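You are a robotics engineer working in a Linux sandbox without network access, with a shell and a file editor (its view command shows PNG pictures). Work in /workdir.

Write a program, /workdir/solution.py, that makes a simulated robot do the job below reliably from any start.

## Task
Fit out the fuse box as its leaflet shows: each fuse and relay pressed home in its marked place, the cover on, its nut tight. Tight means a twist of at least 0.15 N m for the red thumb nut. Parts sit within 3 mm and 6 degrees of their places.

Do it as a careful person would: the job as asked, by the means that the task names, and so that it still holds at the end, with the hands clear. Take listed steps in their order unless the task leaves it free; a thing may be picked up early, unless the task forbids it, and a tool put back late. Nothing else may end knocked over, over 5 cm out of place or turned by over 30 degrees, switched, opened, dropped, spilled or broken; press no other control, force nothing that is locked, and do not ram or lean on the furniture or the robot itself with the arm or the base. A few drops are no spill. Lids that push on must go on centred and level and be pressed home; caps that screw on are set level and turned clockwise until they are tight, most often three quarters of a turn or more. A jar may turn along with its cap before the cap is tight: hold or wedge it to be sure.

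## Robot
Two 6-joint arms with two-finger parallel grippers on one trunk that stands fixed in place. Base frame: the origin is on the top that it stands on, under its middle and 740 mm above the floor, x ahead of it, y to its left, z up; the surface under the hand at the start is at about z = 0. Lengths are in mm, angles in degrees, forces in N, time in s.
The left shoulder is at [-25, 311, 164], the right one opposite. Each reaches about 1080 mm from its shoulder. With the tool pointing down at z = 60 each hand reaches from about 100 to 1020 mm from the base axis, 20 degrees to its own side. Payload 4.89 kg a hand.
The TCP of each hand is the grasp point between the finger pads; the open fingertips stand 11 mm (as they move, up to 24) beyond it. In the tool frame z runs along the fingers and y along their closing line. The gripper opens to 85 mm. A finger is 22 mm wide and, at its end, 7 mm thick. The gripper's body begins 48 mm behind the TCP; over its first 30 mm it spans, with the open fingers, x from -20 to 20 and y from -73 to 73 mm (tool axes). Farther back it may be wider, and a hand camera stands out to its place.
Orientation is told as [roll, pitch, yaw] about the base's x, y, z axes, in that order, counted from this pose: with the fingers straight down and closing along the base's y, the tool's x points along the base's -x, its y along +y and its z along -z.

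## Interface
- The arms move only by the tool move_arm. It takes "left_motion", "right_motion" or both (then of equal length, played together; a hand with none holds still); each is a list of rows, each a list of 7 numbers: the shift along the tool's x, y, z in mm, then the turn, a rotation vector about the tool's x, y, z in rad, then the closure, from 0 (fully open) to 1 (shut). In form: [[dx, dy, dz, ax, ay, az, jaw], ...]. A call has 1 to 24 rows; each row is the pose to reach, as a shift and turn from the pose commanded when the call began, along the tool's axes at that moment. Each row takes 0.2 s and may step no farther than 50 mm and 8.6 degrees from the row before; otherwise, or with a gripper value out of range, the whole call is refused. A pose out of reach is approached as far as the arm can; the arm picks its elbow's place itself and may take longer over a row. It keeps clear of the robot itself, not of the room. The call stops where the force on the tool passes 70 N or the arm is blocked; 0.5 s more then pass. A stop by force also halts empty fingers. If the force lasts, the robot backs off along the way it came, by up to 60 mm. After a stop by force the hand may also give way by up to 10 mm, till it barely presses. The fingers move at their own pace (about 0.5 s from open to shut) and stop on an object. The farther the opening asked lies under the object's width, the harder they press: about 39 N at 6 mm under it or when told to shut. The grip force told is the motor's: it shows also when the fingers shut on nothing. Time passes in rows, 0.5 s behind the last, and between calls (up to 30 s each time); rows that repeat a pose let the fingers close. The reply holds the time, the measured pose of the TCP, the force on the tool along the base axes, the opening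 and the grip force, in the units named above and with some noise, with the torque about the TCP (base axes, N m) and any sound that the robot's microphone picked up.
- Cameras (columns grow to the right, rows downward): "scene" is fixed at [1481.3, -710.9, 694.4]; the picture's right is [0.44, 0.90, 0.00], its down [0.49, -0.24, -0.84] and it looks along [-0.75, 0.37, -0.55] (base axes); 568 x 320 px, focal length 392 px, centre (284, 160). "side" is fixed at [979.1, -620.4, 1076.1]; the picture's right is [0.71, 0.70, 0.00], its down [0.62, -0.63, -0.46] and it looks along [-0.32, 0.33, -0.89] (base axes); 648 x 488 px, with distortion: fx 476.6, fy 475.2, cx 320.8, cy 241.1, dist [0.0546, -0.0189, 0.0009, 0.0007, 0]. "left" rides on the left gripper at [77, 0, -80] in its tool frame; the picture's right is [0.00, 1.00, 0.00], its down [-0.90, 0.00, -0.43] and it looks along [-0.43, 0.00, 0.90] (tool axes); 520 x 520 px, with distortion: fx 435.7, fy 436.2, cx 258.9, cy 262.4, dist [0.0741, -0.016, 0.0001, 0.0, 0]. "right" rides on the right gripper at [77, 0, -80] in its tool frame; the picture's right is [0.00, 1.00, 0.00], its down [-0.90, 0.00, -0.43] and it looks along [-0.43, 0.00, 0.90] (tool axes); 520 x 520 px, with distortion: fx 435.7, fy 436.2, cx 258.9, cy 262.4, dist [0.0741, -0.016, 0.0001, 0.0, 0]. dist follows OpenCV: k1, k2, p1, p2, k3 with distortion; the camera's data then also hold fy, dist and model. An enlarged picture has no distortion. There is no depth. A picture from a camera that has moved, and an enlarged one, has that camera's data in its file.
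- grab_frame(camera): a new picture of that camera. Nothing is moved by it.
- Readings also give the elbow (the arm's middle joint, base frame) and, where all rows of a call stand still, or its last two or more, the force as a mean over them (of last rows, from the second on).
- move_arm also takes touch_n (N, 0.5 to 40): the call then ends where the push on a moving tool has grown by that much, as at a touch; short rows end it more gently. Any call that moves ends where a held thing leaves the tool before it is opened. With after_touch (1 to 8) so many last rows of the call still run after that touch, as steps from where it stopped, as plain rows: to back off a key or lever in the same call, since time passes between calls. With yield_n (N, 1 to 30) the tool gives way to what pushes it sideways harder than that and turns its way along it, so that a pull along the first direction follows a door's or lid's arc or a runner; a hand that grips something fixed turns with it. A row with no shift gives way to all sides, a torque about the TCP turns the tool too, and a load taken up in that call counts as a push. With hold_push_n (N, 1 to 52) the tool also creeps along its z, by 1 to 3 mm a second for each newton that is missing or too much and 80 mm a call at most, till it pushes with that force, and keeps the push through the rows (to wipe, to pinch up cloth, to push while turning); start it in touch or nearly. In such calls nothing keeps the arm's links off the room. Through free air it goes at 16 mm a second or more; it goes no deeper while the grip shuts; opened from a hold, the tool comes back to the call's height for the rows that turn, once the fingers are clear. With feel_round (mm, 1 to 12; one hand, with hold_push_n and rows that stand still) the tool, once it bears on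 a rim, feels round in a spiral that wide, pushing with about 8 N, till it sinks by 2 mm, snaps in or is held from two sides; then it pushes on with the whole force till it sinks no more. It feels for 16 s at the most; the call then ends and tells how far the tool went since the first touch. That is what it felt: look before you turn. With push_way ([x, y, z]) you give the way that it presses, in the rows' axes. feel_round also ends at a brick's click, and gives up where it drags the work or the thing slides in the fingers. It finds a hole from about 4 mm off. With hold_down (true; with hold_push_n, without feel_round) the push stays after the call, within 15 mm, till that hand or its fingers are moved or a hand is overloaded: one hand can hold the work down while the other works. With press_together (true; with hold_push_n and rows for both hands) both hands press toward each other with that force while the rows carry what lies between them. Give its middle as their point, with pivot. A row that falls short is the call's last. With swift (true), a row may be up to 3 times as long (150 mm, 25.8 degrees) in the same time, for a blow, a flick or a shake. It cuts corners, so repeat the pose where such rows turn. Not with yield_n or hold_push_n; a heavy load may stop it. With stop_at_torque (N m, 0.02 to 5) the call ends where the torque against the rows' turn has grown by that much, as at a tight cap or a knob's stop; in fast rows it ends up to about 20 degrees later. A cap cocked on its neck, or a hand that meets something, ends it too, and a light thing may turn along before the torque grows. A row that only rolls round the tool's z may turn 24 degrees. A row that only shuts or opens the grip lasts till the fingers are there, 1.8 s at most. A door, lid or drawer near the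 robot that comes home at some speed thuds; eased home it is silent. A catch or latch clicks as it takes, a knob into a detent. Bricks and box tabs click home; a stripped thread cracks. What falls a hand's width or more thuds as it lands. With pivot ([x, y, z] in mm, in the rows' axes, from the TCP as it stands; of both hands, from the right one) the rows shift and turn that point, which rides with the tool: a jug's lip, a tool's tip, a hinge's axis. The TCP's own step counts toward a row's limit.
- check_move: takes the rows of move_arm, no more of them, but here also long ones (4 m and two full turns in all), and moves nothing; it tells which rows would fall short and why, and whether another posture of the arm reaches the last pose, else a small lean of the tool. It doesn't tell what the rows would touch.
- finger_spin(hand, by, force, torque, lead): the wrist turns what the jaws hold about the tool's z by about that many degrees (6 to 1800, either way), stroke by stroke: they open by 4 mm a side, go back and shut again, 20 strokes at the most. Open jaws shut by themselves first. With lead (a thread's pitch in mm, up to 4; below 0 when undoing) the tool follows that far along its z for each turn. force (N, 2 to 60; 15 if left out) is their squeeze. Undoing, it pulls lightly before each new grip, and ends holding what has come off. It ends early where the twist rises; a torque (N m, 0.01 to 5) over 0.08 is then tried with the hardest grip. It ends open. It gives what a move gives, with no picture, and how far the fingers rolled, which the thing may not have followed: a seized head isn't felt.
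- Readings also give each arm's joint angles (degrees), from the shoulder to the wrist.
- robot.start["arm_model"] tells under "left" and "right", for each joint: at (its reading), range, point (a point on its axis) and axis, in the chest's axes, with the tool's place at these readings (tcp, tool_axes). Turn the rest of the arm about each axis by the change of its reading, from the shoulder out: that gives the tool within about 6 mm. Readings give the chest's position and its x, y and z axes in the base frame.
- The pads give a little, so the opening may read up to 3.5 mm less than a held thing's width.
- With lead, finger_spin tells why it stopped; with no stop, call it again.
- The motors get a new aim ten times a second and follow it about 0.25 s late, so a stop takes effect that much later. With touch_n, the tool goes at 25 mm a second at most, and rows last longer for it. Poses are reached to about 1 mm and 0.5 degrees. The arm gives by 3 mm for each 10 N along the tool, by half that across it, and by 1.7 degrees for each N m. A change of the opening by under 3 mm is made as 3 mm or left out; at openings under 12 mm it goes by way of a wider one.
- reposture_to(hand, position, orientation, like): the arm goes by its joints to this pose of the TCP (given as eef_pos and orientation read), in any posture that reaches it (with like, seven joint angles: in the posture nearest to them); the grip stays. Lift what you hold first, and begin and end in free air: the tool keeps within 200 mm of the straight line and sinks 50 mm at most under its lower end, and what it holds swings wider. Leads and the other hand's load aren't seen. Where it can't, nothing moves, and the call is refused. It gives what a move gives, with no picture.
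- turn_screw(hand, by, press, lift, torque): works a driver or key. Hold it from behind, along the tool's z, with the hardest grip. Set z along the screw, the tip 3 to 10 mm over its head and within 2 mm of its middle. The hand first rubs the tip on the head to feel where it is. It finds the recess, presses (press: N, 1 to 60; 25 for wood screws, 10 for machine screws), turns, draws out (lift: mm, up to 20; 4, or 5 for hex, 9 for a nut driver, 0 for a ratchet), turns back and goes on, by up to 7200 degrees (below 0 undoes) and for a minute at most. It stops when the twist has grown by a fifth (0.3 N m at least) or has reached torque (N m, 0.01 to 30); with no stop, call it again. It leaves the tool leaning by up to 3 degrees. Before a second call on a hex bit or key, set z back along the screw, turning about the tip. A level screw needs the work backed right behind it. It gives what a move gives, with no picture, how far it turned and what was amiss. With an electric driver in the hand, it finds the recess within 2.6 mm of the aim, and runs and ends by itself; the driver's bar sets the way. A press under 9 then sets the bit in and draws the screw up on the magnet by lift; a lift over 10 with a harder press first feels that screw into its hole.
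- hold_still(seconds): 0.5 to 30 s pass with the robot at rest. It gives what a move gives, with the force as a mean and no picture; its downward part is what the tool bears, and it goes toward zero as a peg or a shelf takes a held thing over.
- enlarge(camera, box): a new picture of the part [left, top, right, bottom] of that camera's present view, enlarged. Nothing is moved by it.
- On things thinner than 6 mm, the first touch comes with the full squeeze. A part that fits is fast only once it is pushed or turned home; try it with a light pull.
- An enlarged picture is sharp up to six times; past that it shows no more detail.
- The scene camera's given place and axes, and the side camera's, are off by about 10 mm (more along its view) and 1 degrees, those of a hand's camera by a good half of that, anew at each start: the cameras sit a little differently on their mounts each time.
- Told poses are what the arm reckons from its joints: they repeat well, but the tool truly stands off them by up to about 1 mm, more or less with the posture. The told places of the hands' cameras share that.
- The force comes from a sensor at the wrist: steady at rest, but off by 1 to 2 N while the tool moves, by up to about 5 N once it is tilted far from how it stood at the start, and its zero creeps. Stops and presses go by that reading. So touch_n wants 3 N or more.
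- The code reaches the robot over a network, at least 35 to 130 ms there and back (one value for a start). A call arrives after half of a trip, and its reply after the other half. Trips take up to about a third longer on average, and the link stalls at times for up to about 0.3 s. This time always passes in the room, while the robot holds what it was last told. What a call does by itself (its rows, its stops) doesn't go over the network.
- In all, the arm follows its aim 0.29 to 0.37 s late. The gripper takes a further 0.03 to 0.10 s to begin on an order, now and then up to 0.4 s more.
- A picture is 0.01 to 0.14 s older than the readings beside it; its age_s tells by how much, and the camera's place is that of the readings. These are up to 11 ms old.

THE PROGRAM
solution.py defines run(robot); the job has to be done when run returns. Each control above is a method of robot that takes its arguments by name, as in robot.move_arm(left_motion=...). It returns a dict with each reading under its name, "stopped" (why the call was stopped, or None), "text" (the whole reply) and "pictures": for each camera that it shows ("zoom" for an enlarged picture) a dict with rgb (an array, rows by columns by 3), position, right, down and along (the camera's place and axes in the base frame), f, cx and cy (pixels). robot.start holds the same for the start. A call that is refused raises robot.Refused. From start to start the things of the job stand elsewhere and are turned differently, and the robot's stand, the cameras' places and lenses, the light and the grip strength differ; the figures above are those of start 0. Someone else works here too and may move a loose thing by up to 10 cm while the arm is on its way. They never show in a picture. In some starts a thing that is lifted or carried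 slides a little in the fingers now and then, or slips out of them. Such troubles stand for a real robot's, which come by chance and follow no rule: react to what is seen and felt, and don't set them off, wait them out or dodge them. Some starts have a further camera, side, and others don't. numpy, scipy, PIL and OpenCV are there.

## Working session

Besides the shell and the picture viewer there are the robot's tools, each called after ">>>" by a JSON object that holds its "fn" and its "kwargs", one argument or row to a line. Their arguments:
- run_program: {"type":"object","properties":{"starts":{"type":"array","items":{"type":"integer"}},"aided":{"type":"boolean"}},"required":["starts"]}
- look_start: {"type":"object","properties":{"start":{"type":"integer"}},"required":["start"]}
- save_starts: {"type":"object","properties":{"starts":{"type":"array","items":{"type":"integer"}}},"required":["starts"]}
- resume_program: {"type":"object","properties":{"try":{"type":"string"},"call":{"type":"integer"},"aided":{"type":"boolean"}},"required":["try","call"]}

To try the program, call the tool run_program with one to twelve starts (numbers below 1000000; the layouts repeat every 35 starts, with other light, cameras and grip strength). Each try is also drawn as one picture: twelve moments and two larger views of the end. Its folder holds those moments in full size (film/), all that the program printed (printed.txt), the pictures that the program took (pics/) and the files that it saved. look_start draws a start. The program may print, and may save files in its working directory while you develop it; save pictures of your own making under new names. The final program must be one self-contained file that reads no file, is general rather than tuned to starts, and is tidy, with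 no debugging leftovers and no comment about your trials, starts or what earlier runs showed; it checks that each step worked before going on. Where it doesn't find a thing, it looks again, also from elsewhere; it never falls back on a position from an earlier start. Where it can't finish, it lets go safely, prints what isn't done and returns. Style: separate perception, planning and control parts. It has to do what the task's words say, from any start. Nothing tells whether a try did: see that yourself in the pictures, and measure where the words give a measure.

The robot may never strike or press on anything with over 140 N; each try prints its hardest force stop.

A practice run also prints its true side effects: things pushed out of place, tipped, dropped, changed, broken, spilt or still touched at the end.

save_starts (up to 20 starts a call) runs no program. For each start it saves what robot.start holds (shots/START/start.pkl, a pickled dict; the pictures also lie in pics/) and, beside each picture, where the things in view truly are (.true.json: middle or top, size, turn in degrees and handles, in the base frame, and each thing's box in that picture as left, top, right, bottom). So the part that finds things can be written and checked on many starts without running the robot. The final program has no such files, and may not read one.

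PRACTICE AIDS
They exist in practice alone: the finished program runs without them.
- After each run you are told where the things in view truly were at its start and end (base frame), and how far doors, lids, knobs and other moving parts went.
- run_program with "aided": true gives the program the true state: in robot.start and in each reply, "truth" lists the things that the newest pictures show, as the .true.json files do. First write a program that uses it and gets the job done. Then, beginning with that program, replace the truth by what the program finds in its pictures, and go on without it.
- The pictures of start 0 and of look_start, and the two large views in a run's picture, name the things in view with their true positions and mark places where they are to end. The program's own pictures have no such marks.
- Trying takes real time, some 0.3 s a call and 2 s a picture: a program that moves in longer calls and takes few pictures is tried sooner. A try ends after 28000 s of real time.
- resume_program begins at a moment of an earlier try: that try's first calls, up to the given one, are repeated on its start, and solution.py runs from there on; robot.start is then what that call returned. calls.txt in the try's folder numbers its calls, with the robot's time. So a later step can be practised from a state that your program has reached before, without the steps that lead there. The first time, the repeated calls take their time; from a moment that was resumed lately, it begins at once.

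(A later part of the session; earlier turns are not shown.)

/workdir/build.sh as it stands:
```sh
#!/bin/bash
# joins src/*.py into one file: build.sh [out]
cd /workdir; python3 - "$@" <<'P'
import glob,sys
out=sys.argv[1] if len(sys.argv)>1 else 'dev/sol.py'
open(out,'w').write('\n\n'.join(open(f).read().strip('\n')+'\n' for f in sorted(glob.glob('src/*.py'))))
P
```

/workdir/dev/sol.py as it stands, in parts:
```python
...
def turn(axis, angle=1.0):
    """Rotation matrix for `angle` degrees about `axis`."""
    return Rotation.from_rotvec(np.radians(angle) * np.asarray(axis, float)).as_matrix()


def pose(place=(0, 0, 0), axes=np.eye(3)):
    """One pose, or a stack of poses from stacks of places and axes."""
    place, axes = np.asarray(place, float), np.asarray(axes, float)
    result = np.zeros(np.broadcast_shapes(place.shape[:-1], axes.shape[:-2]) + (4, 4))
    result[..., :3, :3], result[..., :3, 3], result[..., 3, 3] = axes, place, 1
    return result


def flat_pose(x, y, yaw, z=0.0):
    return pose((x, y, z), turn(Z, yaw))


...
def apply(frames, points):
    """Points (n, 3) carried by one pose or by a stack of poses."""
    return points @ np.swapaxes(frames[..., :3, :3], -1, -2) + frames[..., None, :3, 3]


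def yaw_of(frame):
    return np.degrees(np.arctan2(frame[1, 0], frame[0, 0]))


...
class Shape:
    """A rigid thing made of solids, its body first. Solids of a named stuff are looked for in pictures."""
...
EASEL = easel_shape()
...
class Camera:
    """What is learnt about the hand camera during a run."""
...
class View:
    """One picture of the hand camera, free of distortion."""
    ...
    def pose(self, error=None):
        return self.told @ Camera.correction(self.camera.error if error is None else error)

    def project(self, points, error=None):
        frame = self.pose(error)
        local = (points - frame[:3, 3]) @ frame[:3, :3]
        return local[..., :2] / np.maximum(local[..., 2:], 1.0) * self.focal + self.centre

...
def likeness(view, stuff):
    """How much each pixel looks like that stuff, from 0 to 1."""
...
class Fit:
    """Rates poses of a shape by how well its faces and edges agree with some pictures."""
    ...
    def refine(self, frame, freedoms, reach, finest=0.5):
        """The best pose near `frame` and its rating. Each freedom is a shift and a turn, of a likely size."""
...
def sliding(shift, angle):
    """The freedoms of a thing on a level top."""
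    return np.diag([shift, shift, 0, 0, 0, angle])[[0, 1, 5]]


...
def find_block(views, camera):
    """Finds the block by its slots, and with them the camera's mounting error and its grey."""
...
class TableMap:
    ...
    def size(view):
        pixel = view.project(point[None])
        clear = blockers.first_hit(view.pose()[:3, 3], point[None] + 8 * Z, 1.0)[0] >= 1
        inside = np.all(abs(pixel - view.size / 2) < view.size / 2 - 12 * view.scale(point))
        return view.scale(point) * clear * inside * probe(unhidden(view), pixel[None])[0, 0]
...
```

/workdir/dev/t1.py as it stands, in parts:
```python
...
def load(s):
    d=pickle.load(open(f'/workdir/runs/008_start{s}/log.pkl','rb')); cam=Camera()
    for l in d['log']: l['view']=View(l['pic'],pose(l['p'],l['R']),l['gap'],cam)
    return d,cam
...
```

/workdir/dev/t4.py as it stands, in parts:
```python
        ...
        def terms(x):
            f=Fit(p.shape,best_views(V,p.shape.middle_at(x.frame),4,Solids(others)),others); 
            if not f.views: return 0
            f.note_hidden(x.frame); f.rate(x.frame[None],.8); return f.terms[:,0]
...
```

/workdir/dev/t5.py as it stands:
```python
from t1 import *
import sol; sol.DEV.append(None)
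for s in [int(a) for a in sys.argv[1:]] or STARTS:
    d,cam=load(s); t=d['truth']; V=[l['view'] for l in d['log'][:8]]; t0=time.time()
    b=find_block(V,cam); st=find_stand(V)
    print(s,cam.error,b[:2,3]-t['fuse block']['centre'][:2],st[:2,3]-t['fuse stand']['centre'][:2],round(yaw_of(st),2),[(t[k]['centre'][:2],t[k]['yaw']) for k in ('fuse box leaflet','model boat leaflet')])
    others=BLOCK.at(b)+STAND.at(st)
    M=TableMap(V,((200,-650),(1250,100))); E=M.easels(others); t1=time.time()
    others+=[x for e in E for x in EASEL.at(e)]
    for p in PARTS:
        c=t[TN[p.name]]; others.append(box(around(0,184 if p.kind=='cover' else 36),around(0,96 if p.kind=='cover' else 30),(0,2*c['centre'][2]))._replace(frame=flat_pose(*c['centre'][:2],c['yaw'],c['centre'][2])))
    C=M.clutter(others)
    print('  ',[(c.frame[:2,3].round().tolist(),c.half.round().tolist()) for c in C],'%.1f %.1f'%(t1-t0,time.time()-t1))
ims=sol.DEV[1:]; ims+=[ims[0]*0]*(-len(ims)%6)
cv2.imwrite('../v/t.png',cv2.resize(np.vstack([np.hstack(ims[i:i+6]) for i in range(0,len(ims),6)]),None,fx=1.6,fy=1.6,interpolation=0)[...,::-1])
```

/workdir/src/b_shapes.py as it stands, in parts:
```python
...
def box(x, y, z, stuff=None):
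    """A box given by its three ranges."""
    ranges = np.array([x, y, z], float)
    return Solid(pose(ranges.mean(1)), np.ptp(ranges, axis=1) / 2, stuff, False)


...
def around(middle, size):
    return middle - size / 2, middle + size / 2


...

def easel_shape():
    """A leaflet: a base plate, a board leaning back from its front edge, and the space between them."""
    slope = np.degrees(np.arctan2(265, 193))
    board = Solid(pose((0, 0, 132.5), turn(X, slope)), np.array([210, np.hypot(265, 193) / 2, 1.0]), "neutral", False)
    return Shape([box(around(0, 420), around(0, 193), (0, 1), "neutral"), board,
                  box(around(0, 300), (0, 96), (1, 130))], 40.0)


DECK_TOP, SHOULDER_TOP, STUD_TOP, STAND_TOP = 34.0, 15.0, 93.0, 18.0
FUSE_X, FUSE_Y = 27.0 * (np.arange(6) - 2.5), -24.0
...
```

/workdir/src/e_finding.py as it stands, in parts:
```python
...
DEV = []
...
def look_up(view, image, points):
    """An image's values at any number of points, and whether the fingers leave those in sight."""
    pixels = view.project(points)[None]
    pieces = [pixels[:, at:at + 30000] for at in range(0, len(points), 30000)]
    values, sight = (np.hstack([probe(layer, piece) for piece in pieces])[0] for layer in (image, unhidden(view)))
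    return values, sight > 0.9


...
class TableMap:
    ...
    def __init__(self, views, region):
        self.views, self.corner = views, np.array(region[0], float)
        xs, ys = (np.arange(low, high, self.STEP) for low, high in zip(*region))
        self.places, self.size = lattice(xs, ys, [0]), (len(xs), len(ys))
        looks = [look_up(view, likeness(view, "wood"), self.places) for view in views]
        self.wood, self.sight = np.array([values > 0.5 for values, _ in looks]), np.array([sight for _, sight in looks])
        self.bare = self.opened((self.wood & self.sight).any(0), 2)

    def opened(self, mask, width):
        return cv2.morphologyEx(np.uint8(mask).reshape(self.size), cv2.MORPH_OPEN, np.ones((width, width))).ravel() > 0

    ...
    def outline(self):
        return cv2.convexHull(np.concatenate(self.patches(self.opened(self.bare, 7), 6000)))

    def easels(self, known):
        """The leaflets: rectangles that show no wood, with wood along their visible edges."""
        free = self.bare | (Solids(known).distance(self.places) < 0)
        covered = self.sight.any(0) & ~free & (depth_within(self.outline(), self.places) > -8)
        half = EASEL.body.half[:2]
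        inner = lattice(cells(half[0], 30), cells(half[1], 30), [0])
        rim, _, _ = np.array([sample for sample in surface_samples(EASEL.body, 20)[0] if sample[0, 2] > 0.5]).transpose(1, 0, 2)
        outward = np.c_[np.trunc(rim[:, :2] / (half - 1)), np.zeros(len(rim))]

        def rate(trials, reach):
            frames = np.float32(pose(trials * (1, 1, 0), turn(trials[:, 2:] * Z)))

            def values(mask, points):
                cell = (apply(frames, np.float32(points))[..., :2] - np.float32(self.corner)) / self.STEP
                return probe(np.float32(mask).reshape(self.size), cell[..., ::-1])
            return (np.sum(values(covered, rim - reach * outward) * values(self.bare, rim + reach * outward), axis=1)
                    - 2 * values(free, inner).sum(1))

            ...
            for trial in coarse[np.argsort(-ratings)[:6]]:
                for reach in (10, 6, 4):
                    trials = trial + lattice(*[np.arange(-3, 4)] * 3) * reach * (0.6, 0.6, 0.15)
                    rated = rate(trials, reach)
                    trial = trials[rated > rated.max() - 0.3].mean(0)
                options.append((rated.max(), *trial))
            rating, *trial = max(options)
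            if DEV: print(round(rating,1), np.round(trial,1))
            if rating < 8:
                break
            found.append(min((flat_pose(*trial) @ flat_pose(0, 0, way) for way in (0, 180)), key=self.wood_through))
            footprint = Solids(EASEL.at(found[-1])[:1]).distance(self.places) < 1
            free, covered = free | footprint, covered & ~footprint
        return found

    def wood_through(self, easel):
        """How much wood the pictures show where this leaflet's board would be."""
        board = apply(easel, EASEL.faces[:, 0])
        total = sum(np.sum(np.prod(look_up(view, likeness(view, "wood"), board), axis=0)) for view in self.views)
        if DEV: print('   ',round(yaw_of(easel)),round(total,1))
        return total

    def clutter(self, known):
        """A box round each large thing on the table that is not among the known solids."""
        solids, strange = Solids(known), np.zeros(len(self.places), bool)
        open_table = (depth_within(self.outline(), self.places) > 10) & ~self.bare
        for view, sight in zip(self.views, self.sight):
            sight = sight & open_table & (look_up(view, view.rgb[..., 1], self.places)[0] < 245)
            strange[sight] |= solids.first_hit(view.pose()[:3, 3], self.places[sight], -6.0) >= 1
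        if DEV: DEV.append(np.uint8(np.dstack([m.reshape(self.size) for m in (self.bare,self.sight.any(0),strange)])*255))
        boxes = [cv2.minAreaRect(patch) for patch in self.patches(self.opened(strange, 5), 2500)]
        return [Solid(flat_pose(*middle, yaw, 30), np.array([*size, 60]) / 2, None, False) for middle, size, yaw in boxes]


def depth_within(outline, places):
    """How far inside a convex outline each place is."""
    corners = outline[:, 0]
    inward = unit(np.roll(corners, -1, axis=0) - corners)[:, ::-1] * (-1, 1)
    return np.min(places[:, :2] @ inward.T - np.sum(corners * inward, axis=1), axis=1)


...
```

View /workdir/v/t.png

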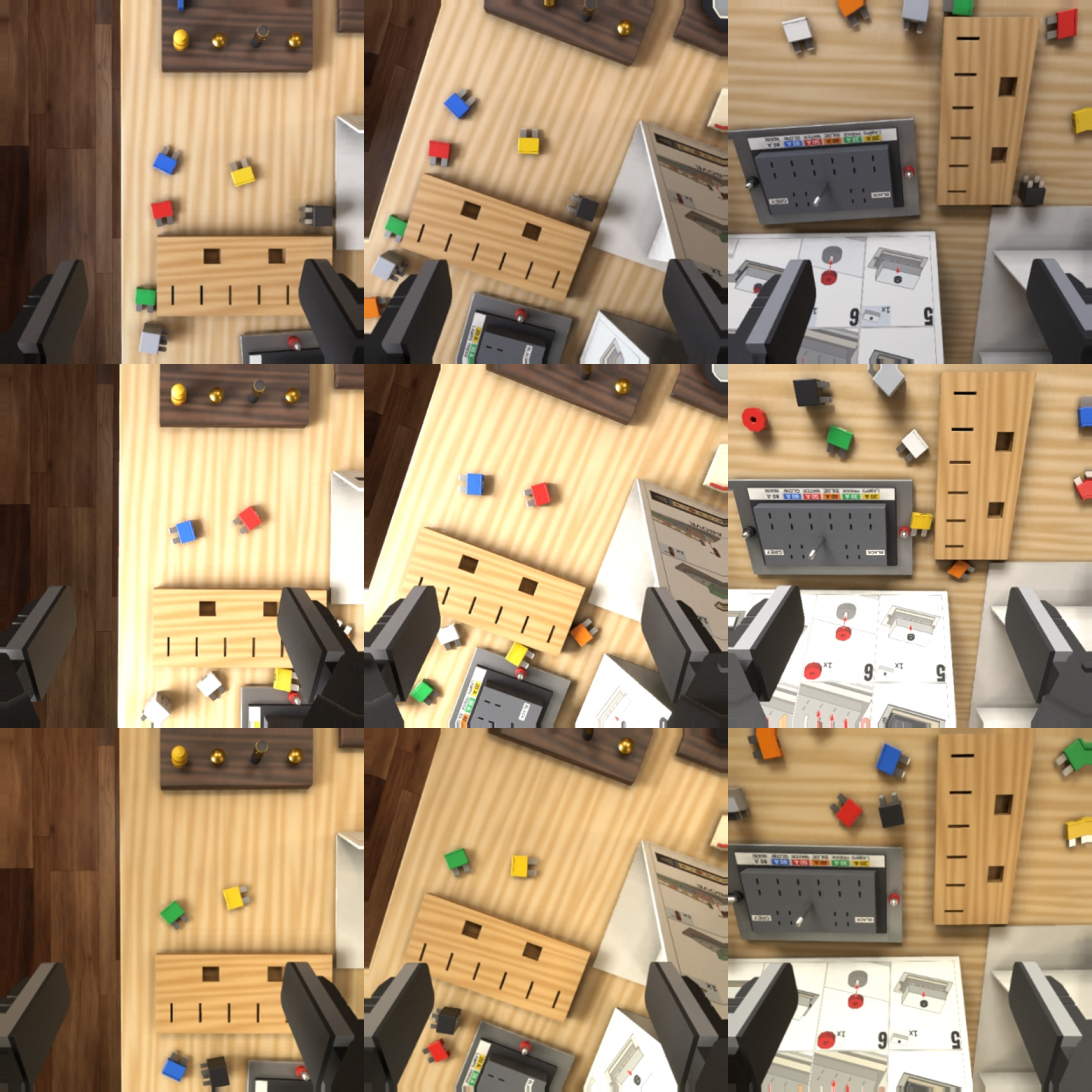

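```bash
cd /workdir; python3 - <<'E'
s=open('src/e_finding.py').read()
s=s.replace("self.bare = self.opened((self.wood & self.sight).any(0), 2)","self.bare = self.opened((self.wood & self.sight).sum(0) > 0.45 * self.sight.sum(0), 2)")
s=s.replace('''        covered = self.sight.any(0) & ~free & (depth_within(self.outline(), self.places) > -8)
''','''        paper = [np.prod(look_up(view, likeness(view, "neutral"), self.places), axis=0) > 0.5 for view in self.views]
        covered = np.any(paper, axis=0) & ~free & (depth_within(self.outline(), self.places) > 0)
''')
s=s.replace("- 2 * values(free, inner).sum(1))","- values(free, inner).sum(1))")
s=s.replace("min((flat_pose(*trial) @ flat_pose(0, 0, way) for way in (0, 180)), key=self.wood_through)","max((flat_pose(*trial) @ flat_pose(0, 0, way) for way in (0, 180)), key=self.board_rating)")
a=s.index("    def wood_through"); b=s.index("    def clutter")
s=s[:a]+'''    def board_rating(self, easel):
        """How well the pictures show the leaflet's leaning board where this pose has it."""
        f=Fit(Shape(EASEL.solids[1:2], 20.0), self.views)
        r=f.rate(easel[None], 8.0)[0]
        if DEV: print('   ',round(yaw_of(easel)),round(r,2),f.terms[:,0].round(2))
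        return r

'''+s[b:]
open('src/e_finding.py','w').write(s)
s=open('dev/t5.py').read()
s=s.replace("print(s,cam.error,b[:2,3]-t['fuse block']['centre'][:2],st[:2,3]-t['fuse stand']['centre'][:2],round(yaw_of(st),2),","print('#',s,")
open('dev/t5.py','w').write(s)
E
./build.sh; cd dev; export OMP_NUM_THREADS=1 OPENBLAS_NUM_THREADS=1; time python3 t5.py | tr '\n' ' ' | sed 's/#/\n/g' | tr -s ' ' | sed 's/\.0\b//g'
```

```text
 35 [([911, -38], 1), ([519, 30], -90)] 19.1 [919.6 -34.2 0.9] 1 1.25 [0.95 0. 0.43 0.25 0.71] -179 -0.17 [0.88 0. 0.4 0.92 0.23] 5.6 [407.2 101.2 -1.1] [([320, -322], [104, 40, 30]), ([532, -52], [122, 84, 30])] 2.1 0.1 
 36 [([870, -31], 0), ([519, 30], -90)] 26 [869.7 -23.2 0.2] 0 1.31 [0.95 0. 0.39 0.2 0.71] -180 0.05 [0.89 0. 0.39 0.89 0.33] 10.9 [520. 36.2 89.7] 90 0.5 [0.84 0. 0.4 0.45 0.42] -90 0.02 [0.47 0. 0.48 0.57 0.37] 1.8 [ 996.4 -533.4 102.1] [([322, -318], [104, 38, 30])] 2.4 0.1 
 37 [([870, -31], 0), ([519, 30], -90)] 26.2 [869. -24. 0.6] 1 1.29 [0.94 0. 0.41 0.15 0.69] -179 0.02 [0.89 0. 0.39 0.88 0.31] 20.6 [520. 39.6 90. ] 90 0.49 [0.87 0. 0.4 0.47 0.41] -90 0.26 [0.74 0. 0.45 0.59 0.4 ] 2.7 [1264.4 -180.4 53.9] [([324, -318], [104, 36, 30])] 2.4 0.1 
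 38 [([870, -31], 0), ([519, 30], -90)] 25 [876.2 -27.6 -0.6] -1 1.36 [0.95 0. 0.4 0.16 0.73] 179 -0.04 [0.88 0. 0.39 0.92 0.3 ] 17.3 [523. 34.2 90.2] 90 0.45 [0.83 0. 0.47 0.43 0.42] -90 0.19 [0.59 0. 0.49 0.55 0.41] 3 [1240.4 -153.9 67.8] [([332, -322], [104, 32, 30])] 2.4 0.1 
 39 [([869, -38], 1), ([519, 30], -90)] 25.8 [872.4 -30. 1.2] 1 1.31 [0.95 0. 0.39 0.17 0.7 ] -179 0.02 [0.88 0. 0.38 0.91 0.32] 21.5 [518. 35. 91.] 91 0.45 [0.89 0. 0.41 0.47 0.39] -89 0.09 [0.7 0. 0.45 0.58 0.31] 3.3 [1247.8 -200.8 65.3] [([322, -318], [104, 38, 30])] 2.3 0.1 
 40 [([867, -32], -1), ([519, 30], -90)] 25.9 [869.2 -24.4 -1. ] -1 1.32 [0.94 0. 0.38 0.14 0.7 ] 179 -0.05 [0.88 0. 0.39 0.91 0.29] 17.3 [519.4 35.6 90.1] 90 0.45 [0.86 0. 0.4 0.48 0.4 ] -90 0.25 [0.68 0. 0.45 0.56 0.4 ] 5.6 [1243.1 -370.2 112.2] [([328, -318], [104, 32, 30])] 2.2 0.1 
 41 [([889, -33], 0), ([519, 30], -90)] 24.5 [894.8 -28.2 -0.3] 0 1.37 [0.95 0. 0.32 0.2 0.73] 180 -0.01 [0.88 0. 0.35 0.82 0.26] 12.1 [520. 34.8 89.7] 90 0.71 [0.85 0. 0.42 0.31 0.49] -90 0.15 [0.42 0. 0.5 0.56 0.5 ] 2.1 [335.8 134.2 81.1] [([328, -322], [104, 32, 30])] 2.3 0.1 
 42 [([820, -82], 1), ([469, -20], -90)] 23.1 [816.4 -76. 1.3] 1 1.29 [0.95 0. 0.41 0.15 0.69] -179 0.04 [0.9 0. 0.43 0.89 0.34] 22.6 [468.8 -15.6 90. ] 90 0.48 [0.87 0. 0.42 0.45 0.41] -90 0.17 [0.76 0. 0.45 0.56 0.33] 6 [1234. -324. 173.6] [([300, -370], [104, 12, 30])] 2.4 0.1 
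 43 [([870, -81], 0), ([519, -20], -90)] 25.7 [870. -72.4 -0.4] 0 1.19 [0.94 0. 0.42 0.22 0.67] 180 0.13 [0.9 0. 0.41 0.89 0.38] 22.6 [520. -16. 89.8] 90 0.6 [0.88 0. 0.4 0.42 0.45] -90 0.39 [0.83 0. 0.46 0.5 0.41] 2.2 [318.9 87.8 84.2] [([322, -370], [104, 38, 30])] 2.4 0.1 
 44 [([919, -40], 2), ([519, 30], -90)] 27.7 [924. -33.6 2.4] 2 1.3 [0.94 0. 0.42 0.23 0.74] -178 0.12 [0.88 0. 0.41 0.84 0.36] 22.7 [520. 33.6 91.5] 92 0.56 [0.85 0. 0.44 0.36 0.43] -89 0.12 [0.65 0. 0.5 0.5 0.33] 5.5 [1244.8 -184. 73.6] [([328, -318], [104, 32, 30])] 2.4 0.1 
 46 [([870, -31], 0), ([519, 30], -90)] 23.8 [871.8 -25.2 -0.2] 0 1.36 [0.95 0. 0.38 0.16 0.73] 180 0.07 [0.89 0. 0.39 0.88 0.34] 9.9 [519.1 34.2 90.5] 91 0.54 [0.83 0. 0.4 0.39 0.43] -89 -0.05 [0.44 0. 0.48 0.54 0.32] 2.8 [1231.6 -152.7 69.4] [([328, -322], [104, 32, 30])] 2.2 0.1 
real	0m27.118s
user	0m27.614s
sys	0m0.675s
```

```bash
cd /workdir/dev; cat > t6.py <<'E'
from t1 import *
d,cam=load(38); t=d['truth']; V=[l['view'] for l in d['log'][:8]]; b=find_block(V,cam)
sc=View(d['start']['pictures']['scene'],np.eye(4),0,Camera())
s0=pickle.load(open('/workdir/shots/0/start.pkl','rb')); sd=View(s0['pictures']['side'],np.eye(4),0,Camera())
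ims=[]
for v in (V[0],V[4],V[5],V[7],sc,sd):
    im=np.zeros((520,650,3),np.uint8); im[:v.size[1],:v.size[0]]=v.rgb
    for k in ('fuse box leaflet','model boat leaflet'):
        F=flat_pose(*t[k]['centre'][:2],t[k]['yaw'])
        if v is sd and k[0]=='f': F=flat_pose(911,-38,1)
        for D,c in ((193,(255,0,0)),(134,(0,160,0)),(100,(0,0,255))):
            P=v.project(apply(F,np.array([[-210,-96.5,0],[-210,-96.5+D,265],[210,-96.5+D,265],[210,-96.5,0]])))
            cv2.polylines(im,[np.int32(P)],True,c,1,cv2.LINE_AA)
    ims.append(im)
cv2.imwrite('../v/t.png',np.vstack([np.hstack(ims[:3]),np.hstack(ims[3:])])[...,::-1])
E
python3 t6.py
```

```text
(no output)
```

View /workdir/v/t.png

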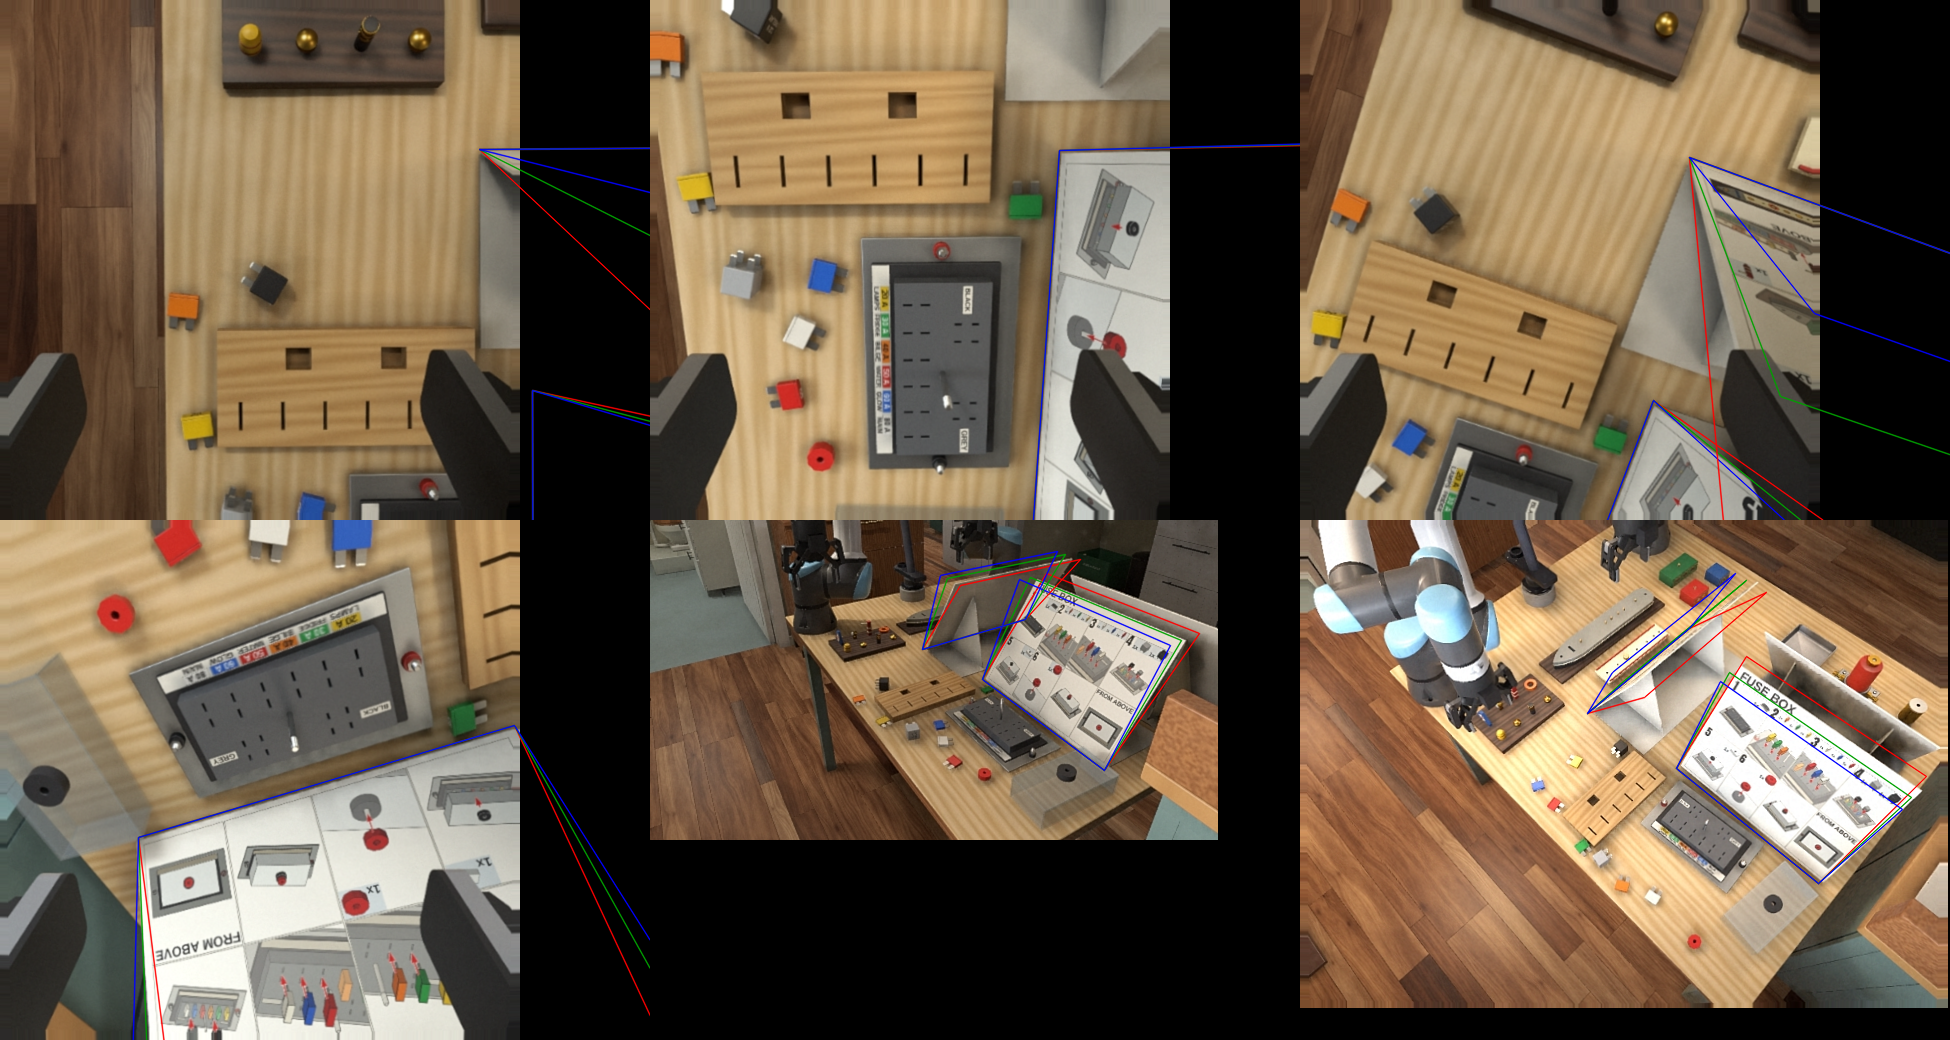

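```bash
cd /workdir; python3 - <<'E'
s=open('src/b_shapes.py').read()
a=s.index("def easel_shape"); b=s.index("DECK_TOP, SHOULDER")
s=s[:a]+'''def easel_shape():
    """A leaflet: a base plate, a board that leans back from its front edge, and the struts behind."""
    board = box(around(0, 420), (0, 306), (-3, 0), "neutral")
    board = board._replace(frame=pose((0, -96.5, 0), turn(X, 60)) @ board.frame)
    struts = [box(around(0, 300), (-20, 96), (1, 90)), box(around(0, 300), (10, 75), (90, 180))]
    return Shape([box(around(0, 420), around(0, 193), (0, 1), "neutral"), board] + struts, 20.0)


'''+s[b:]
open('src/b_shapes.py','w').write(s)
s=open('src/e_finding.py').read()
s=s.replace('''            found.append(max((flat_pose(*trial) @ flat_pose(0, 0, way) for way in (0, 180)), key=self.board_rating))
''','''            fit = Fit(Shape(EASEL.solids[1:2], 12.0), self.views, known)
            ways = [fit.refine(flat_pose(*trial) @ flat_pose(0, 0, way), sliding(5, 1), 8.0, 2.0) for way in (0, 180)]
            if DEV: print([(f[:2,3].round(1),round(float(yaw_of(f)),1),round(r,2)) for f,r in ways])
            found.append(max(ways, key=lambda way: way[1])[0])
''')
a=s.index("    def board_rating"); b=s.index("    def clutter")
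s=s[:a]+s[b:]
s=s.replace("if rating < 8:","if rating < 7:")
open('src/e_finding.py','w').write(s)
E
./build.sh; cd dev; export OMP_NUM_THREADS=1 OPENBLAS_NUM_THREADS=1; time python3 t5.py | tr '\n' ' ' | sed 's/#/\n/g' | tr -s ' ' | sed 's/\.0\b//g; s/array//g'
```

```text
 35 [([911, -38], 1), ([519, 30], -90)] 19.1 [919.6 -34.2 0.9] [(([910.3, -38.9]), 0.8, 1.52), (([905.8, -35.6]), -175.4, 0.04)] 5.6 [407.2 101.2 -1.1] [([320, -322], [104, 40, 30]), ([532, -52], [122, 84, 30])] 3.5 0.1 
 36 [([870, -31], 0), ([519, 30], -90)] 26 [869.7 -23.2 0.2] [(([870.1, -29.6]), -0.1, 1.46), (([846.8, 9.9]), -178, 0.02)] 10.9 [520. 36.2 89.7] [(([518.5, 16.3]), 90, 0.68), (([513.4, 34.7]), -88.3, 0.28)] 1.8 [ 996.4 -533.4 102.1] [([322, -318], [104, 38, 30])] 4.6 0.1 
 37 [([870, -31], 0), ([519, 30], -90)] 26.2 [869. -24. 0.6] [(([869.9, -28.1]), -0.2, 1.43), (([860.5, -21.3]), -178, -0.09)] 20.6 [520. 39.6 90. ] [(([518.5, 21.2]), 90, 0.67), (([518.1, 31.6]), -90.2, 0.56)] 2.7 [1264.4 -180.4 53.9] [([324, -318], [104, 36, 30])] 4.6 0.1 
 38 [([870, -31], 0), ([519, 30], -90)] 25 [876.2 -27.6 -0.6] [(([872.4, -30.9]), -0.1, 1.44), (([873.8, -4.7]), 179.6, -0.07)] 17.3 [523. 34.2 90.2] [(([520.5, 12.9]), 90.3, 0.67), (([518.9, 30.2]), -89.8, 0.48)] 3 [1240.4 -153.9 67.8] [([332, -322], [104, 32, 30])] 4.7 0.1 
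 39 [([869, -38], 1), ([519, 30], -90)] 25.8 [872.4 -30. 1.2] [(([870. , -35.4]), 0.8, 1.39), (([902.9, 16.3]), 177.5, -0.08)] 21.5 [518. 35. 91.] [(([518. , 15.2]), 90.4, 0.67), (([517.5, 29.8]), -90, 0.39)] 3.3 [1247.8 -200.8 65.3] [([322, -318], [104, 38, 30])] 4.7 0.1 
 40 [([867, -32], -1), ([519, 30], -90)] 25.9 [869.2 -24.4 -1. ] [(([867.7, -29.5]), -1.2, 1.42), (([869.4, -0.7]), 177.2, -0.12)] 17.3 [519.4 35.6 90.1] [(([517.4, 14.6]), 90.5, 0.68), (([517.3, 30.6]), -90.2, 0.49)] 5.6 [1243.1 -370.2 112.2] [([328, -318], [104, 32, 30])] 4.5 0.1 
 41 [([889, -33], 0), ([519, 30], -90)] 24.5 [894.8 -28.2 -0.3] [(([890. , -33.3]), -0.6, 1.51), (([888.9, -32.1]), -176.5, -0.08)] 12.1 [520. 34.8 89.7] [(([520.1, 19.5]), 90, 0.74), (([534. , 32.9]), -93.8, 0.13)] 2.4 [848.8 187.3 12.6] [([328, -322], [104, 32, 30])] 4.5 0.1 
 42 [([820, -82], 1), ([469, -20], -90)] 23.1 [816.4 -76. 1.3] [(([818.6, -81.1]), 1.2, 1.39), (([837.7, -60.4]), -177.6, 0)] 22.6 [468.8 -15.6 90. ] [(([466.8, -36.3]), 90.3, 0.64), (([465.4, -21.7]), -89.9, 0.38)] 6 [1234. -324. 173.6] [([300, -370], [104, 12, 30])] 4.6 0.1 
 43 [([870, -81], 0), ([519, -20], -90)] 25.7 [870. -72.4 -0.4] [(([870.2, -78.6]), -0.3, 1.33), (([856.5, -56. ]), -178.6, -0.01)] 22.6 [520. -16. 89.8] [(([517.6, -32.9]), 90.6, 0.64), (([516.3, -17.3]), -89.6, 0.49)] 2.2 [318.9 87.8 84.2] [([322, -370], [104, 38, 30])] 4.4 0.1 
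 44 [([919, -40], 2), ([519, 30], -90)] 27.7 [924. -33.6 2.4] [(([921. , -38.4]), 2.1, 1.44), (([920.6, -42. ]), -175.1, 0.17)] 22.7 [520. 33.6 91.5] [(([520.3, 15.2]), 90.1, 0.71), (([520. , 34.2]), -90.2, 0.31)] 5.5 [1244.8 -184. 73.6] [([328, -318], [104, 32, 30])] 4.5 0.1 
 46 [([870, -31], 0), ([519, 30], -90)] 23.8 [871.8 -25.2 -0.2] [(([870.4, -30.2]), 0, 1.5), (([854.4, -33.3]), -179.8, -0.07)] 9.9 [519.1 34.2 90.5] [(([518.6, 15.2]), 90.3, 0.72), (([519.2, 34.7]), -90.1, 0.13)] 2.8 [1231.6 -152.7 69.4] [([328, -322], [104, 32, 30])] 4.3 0.1 
real	0m50.603s
user	0m50.995s
sys	0m0.832s
```

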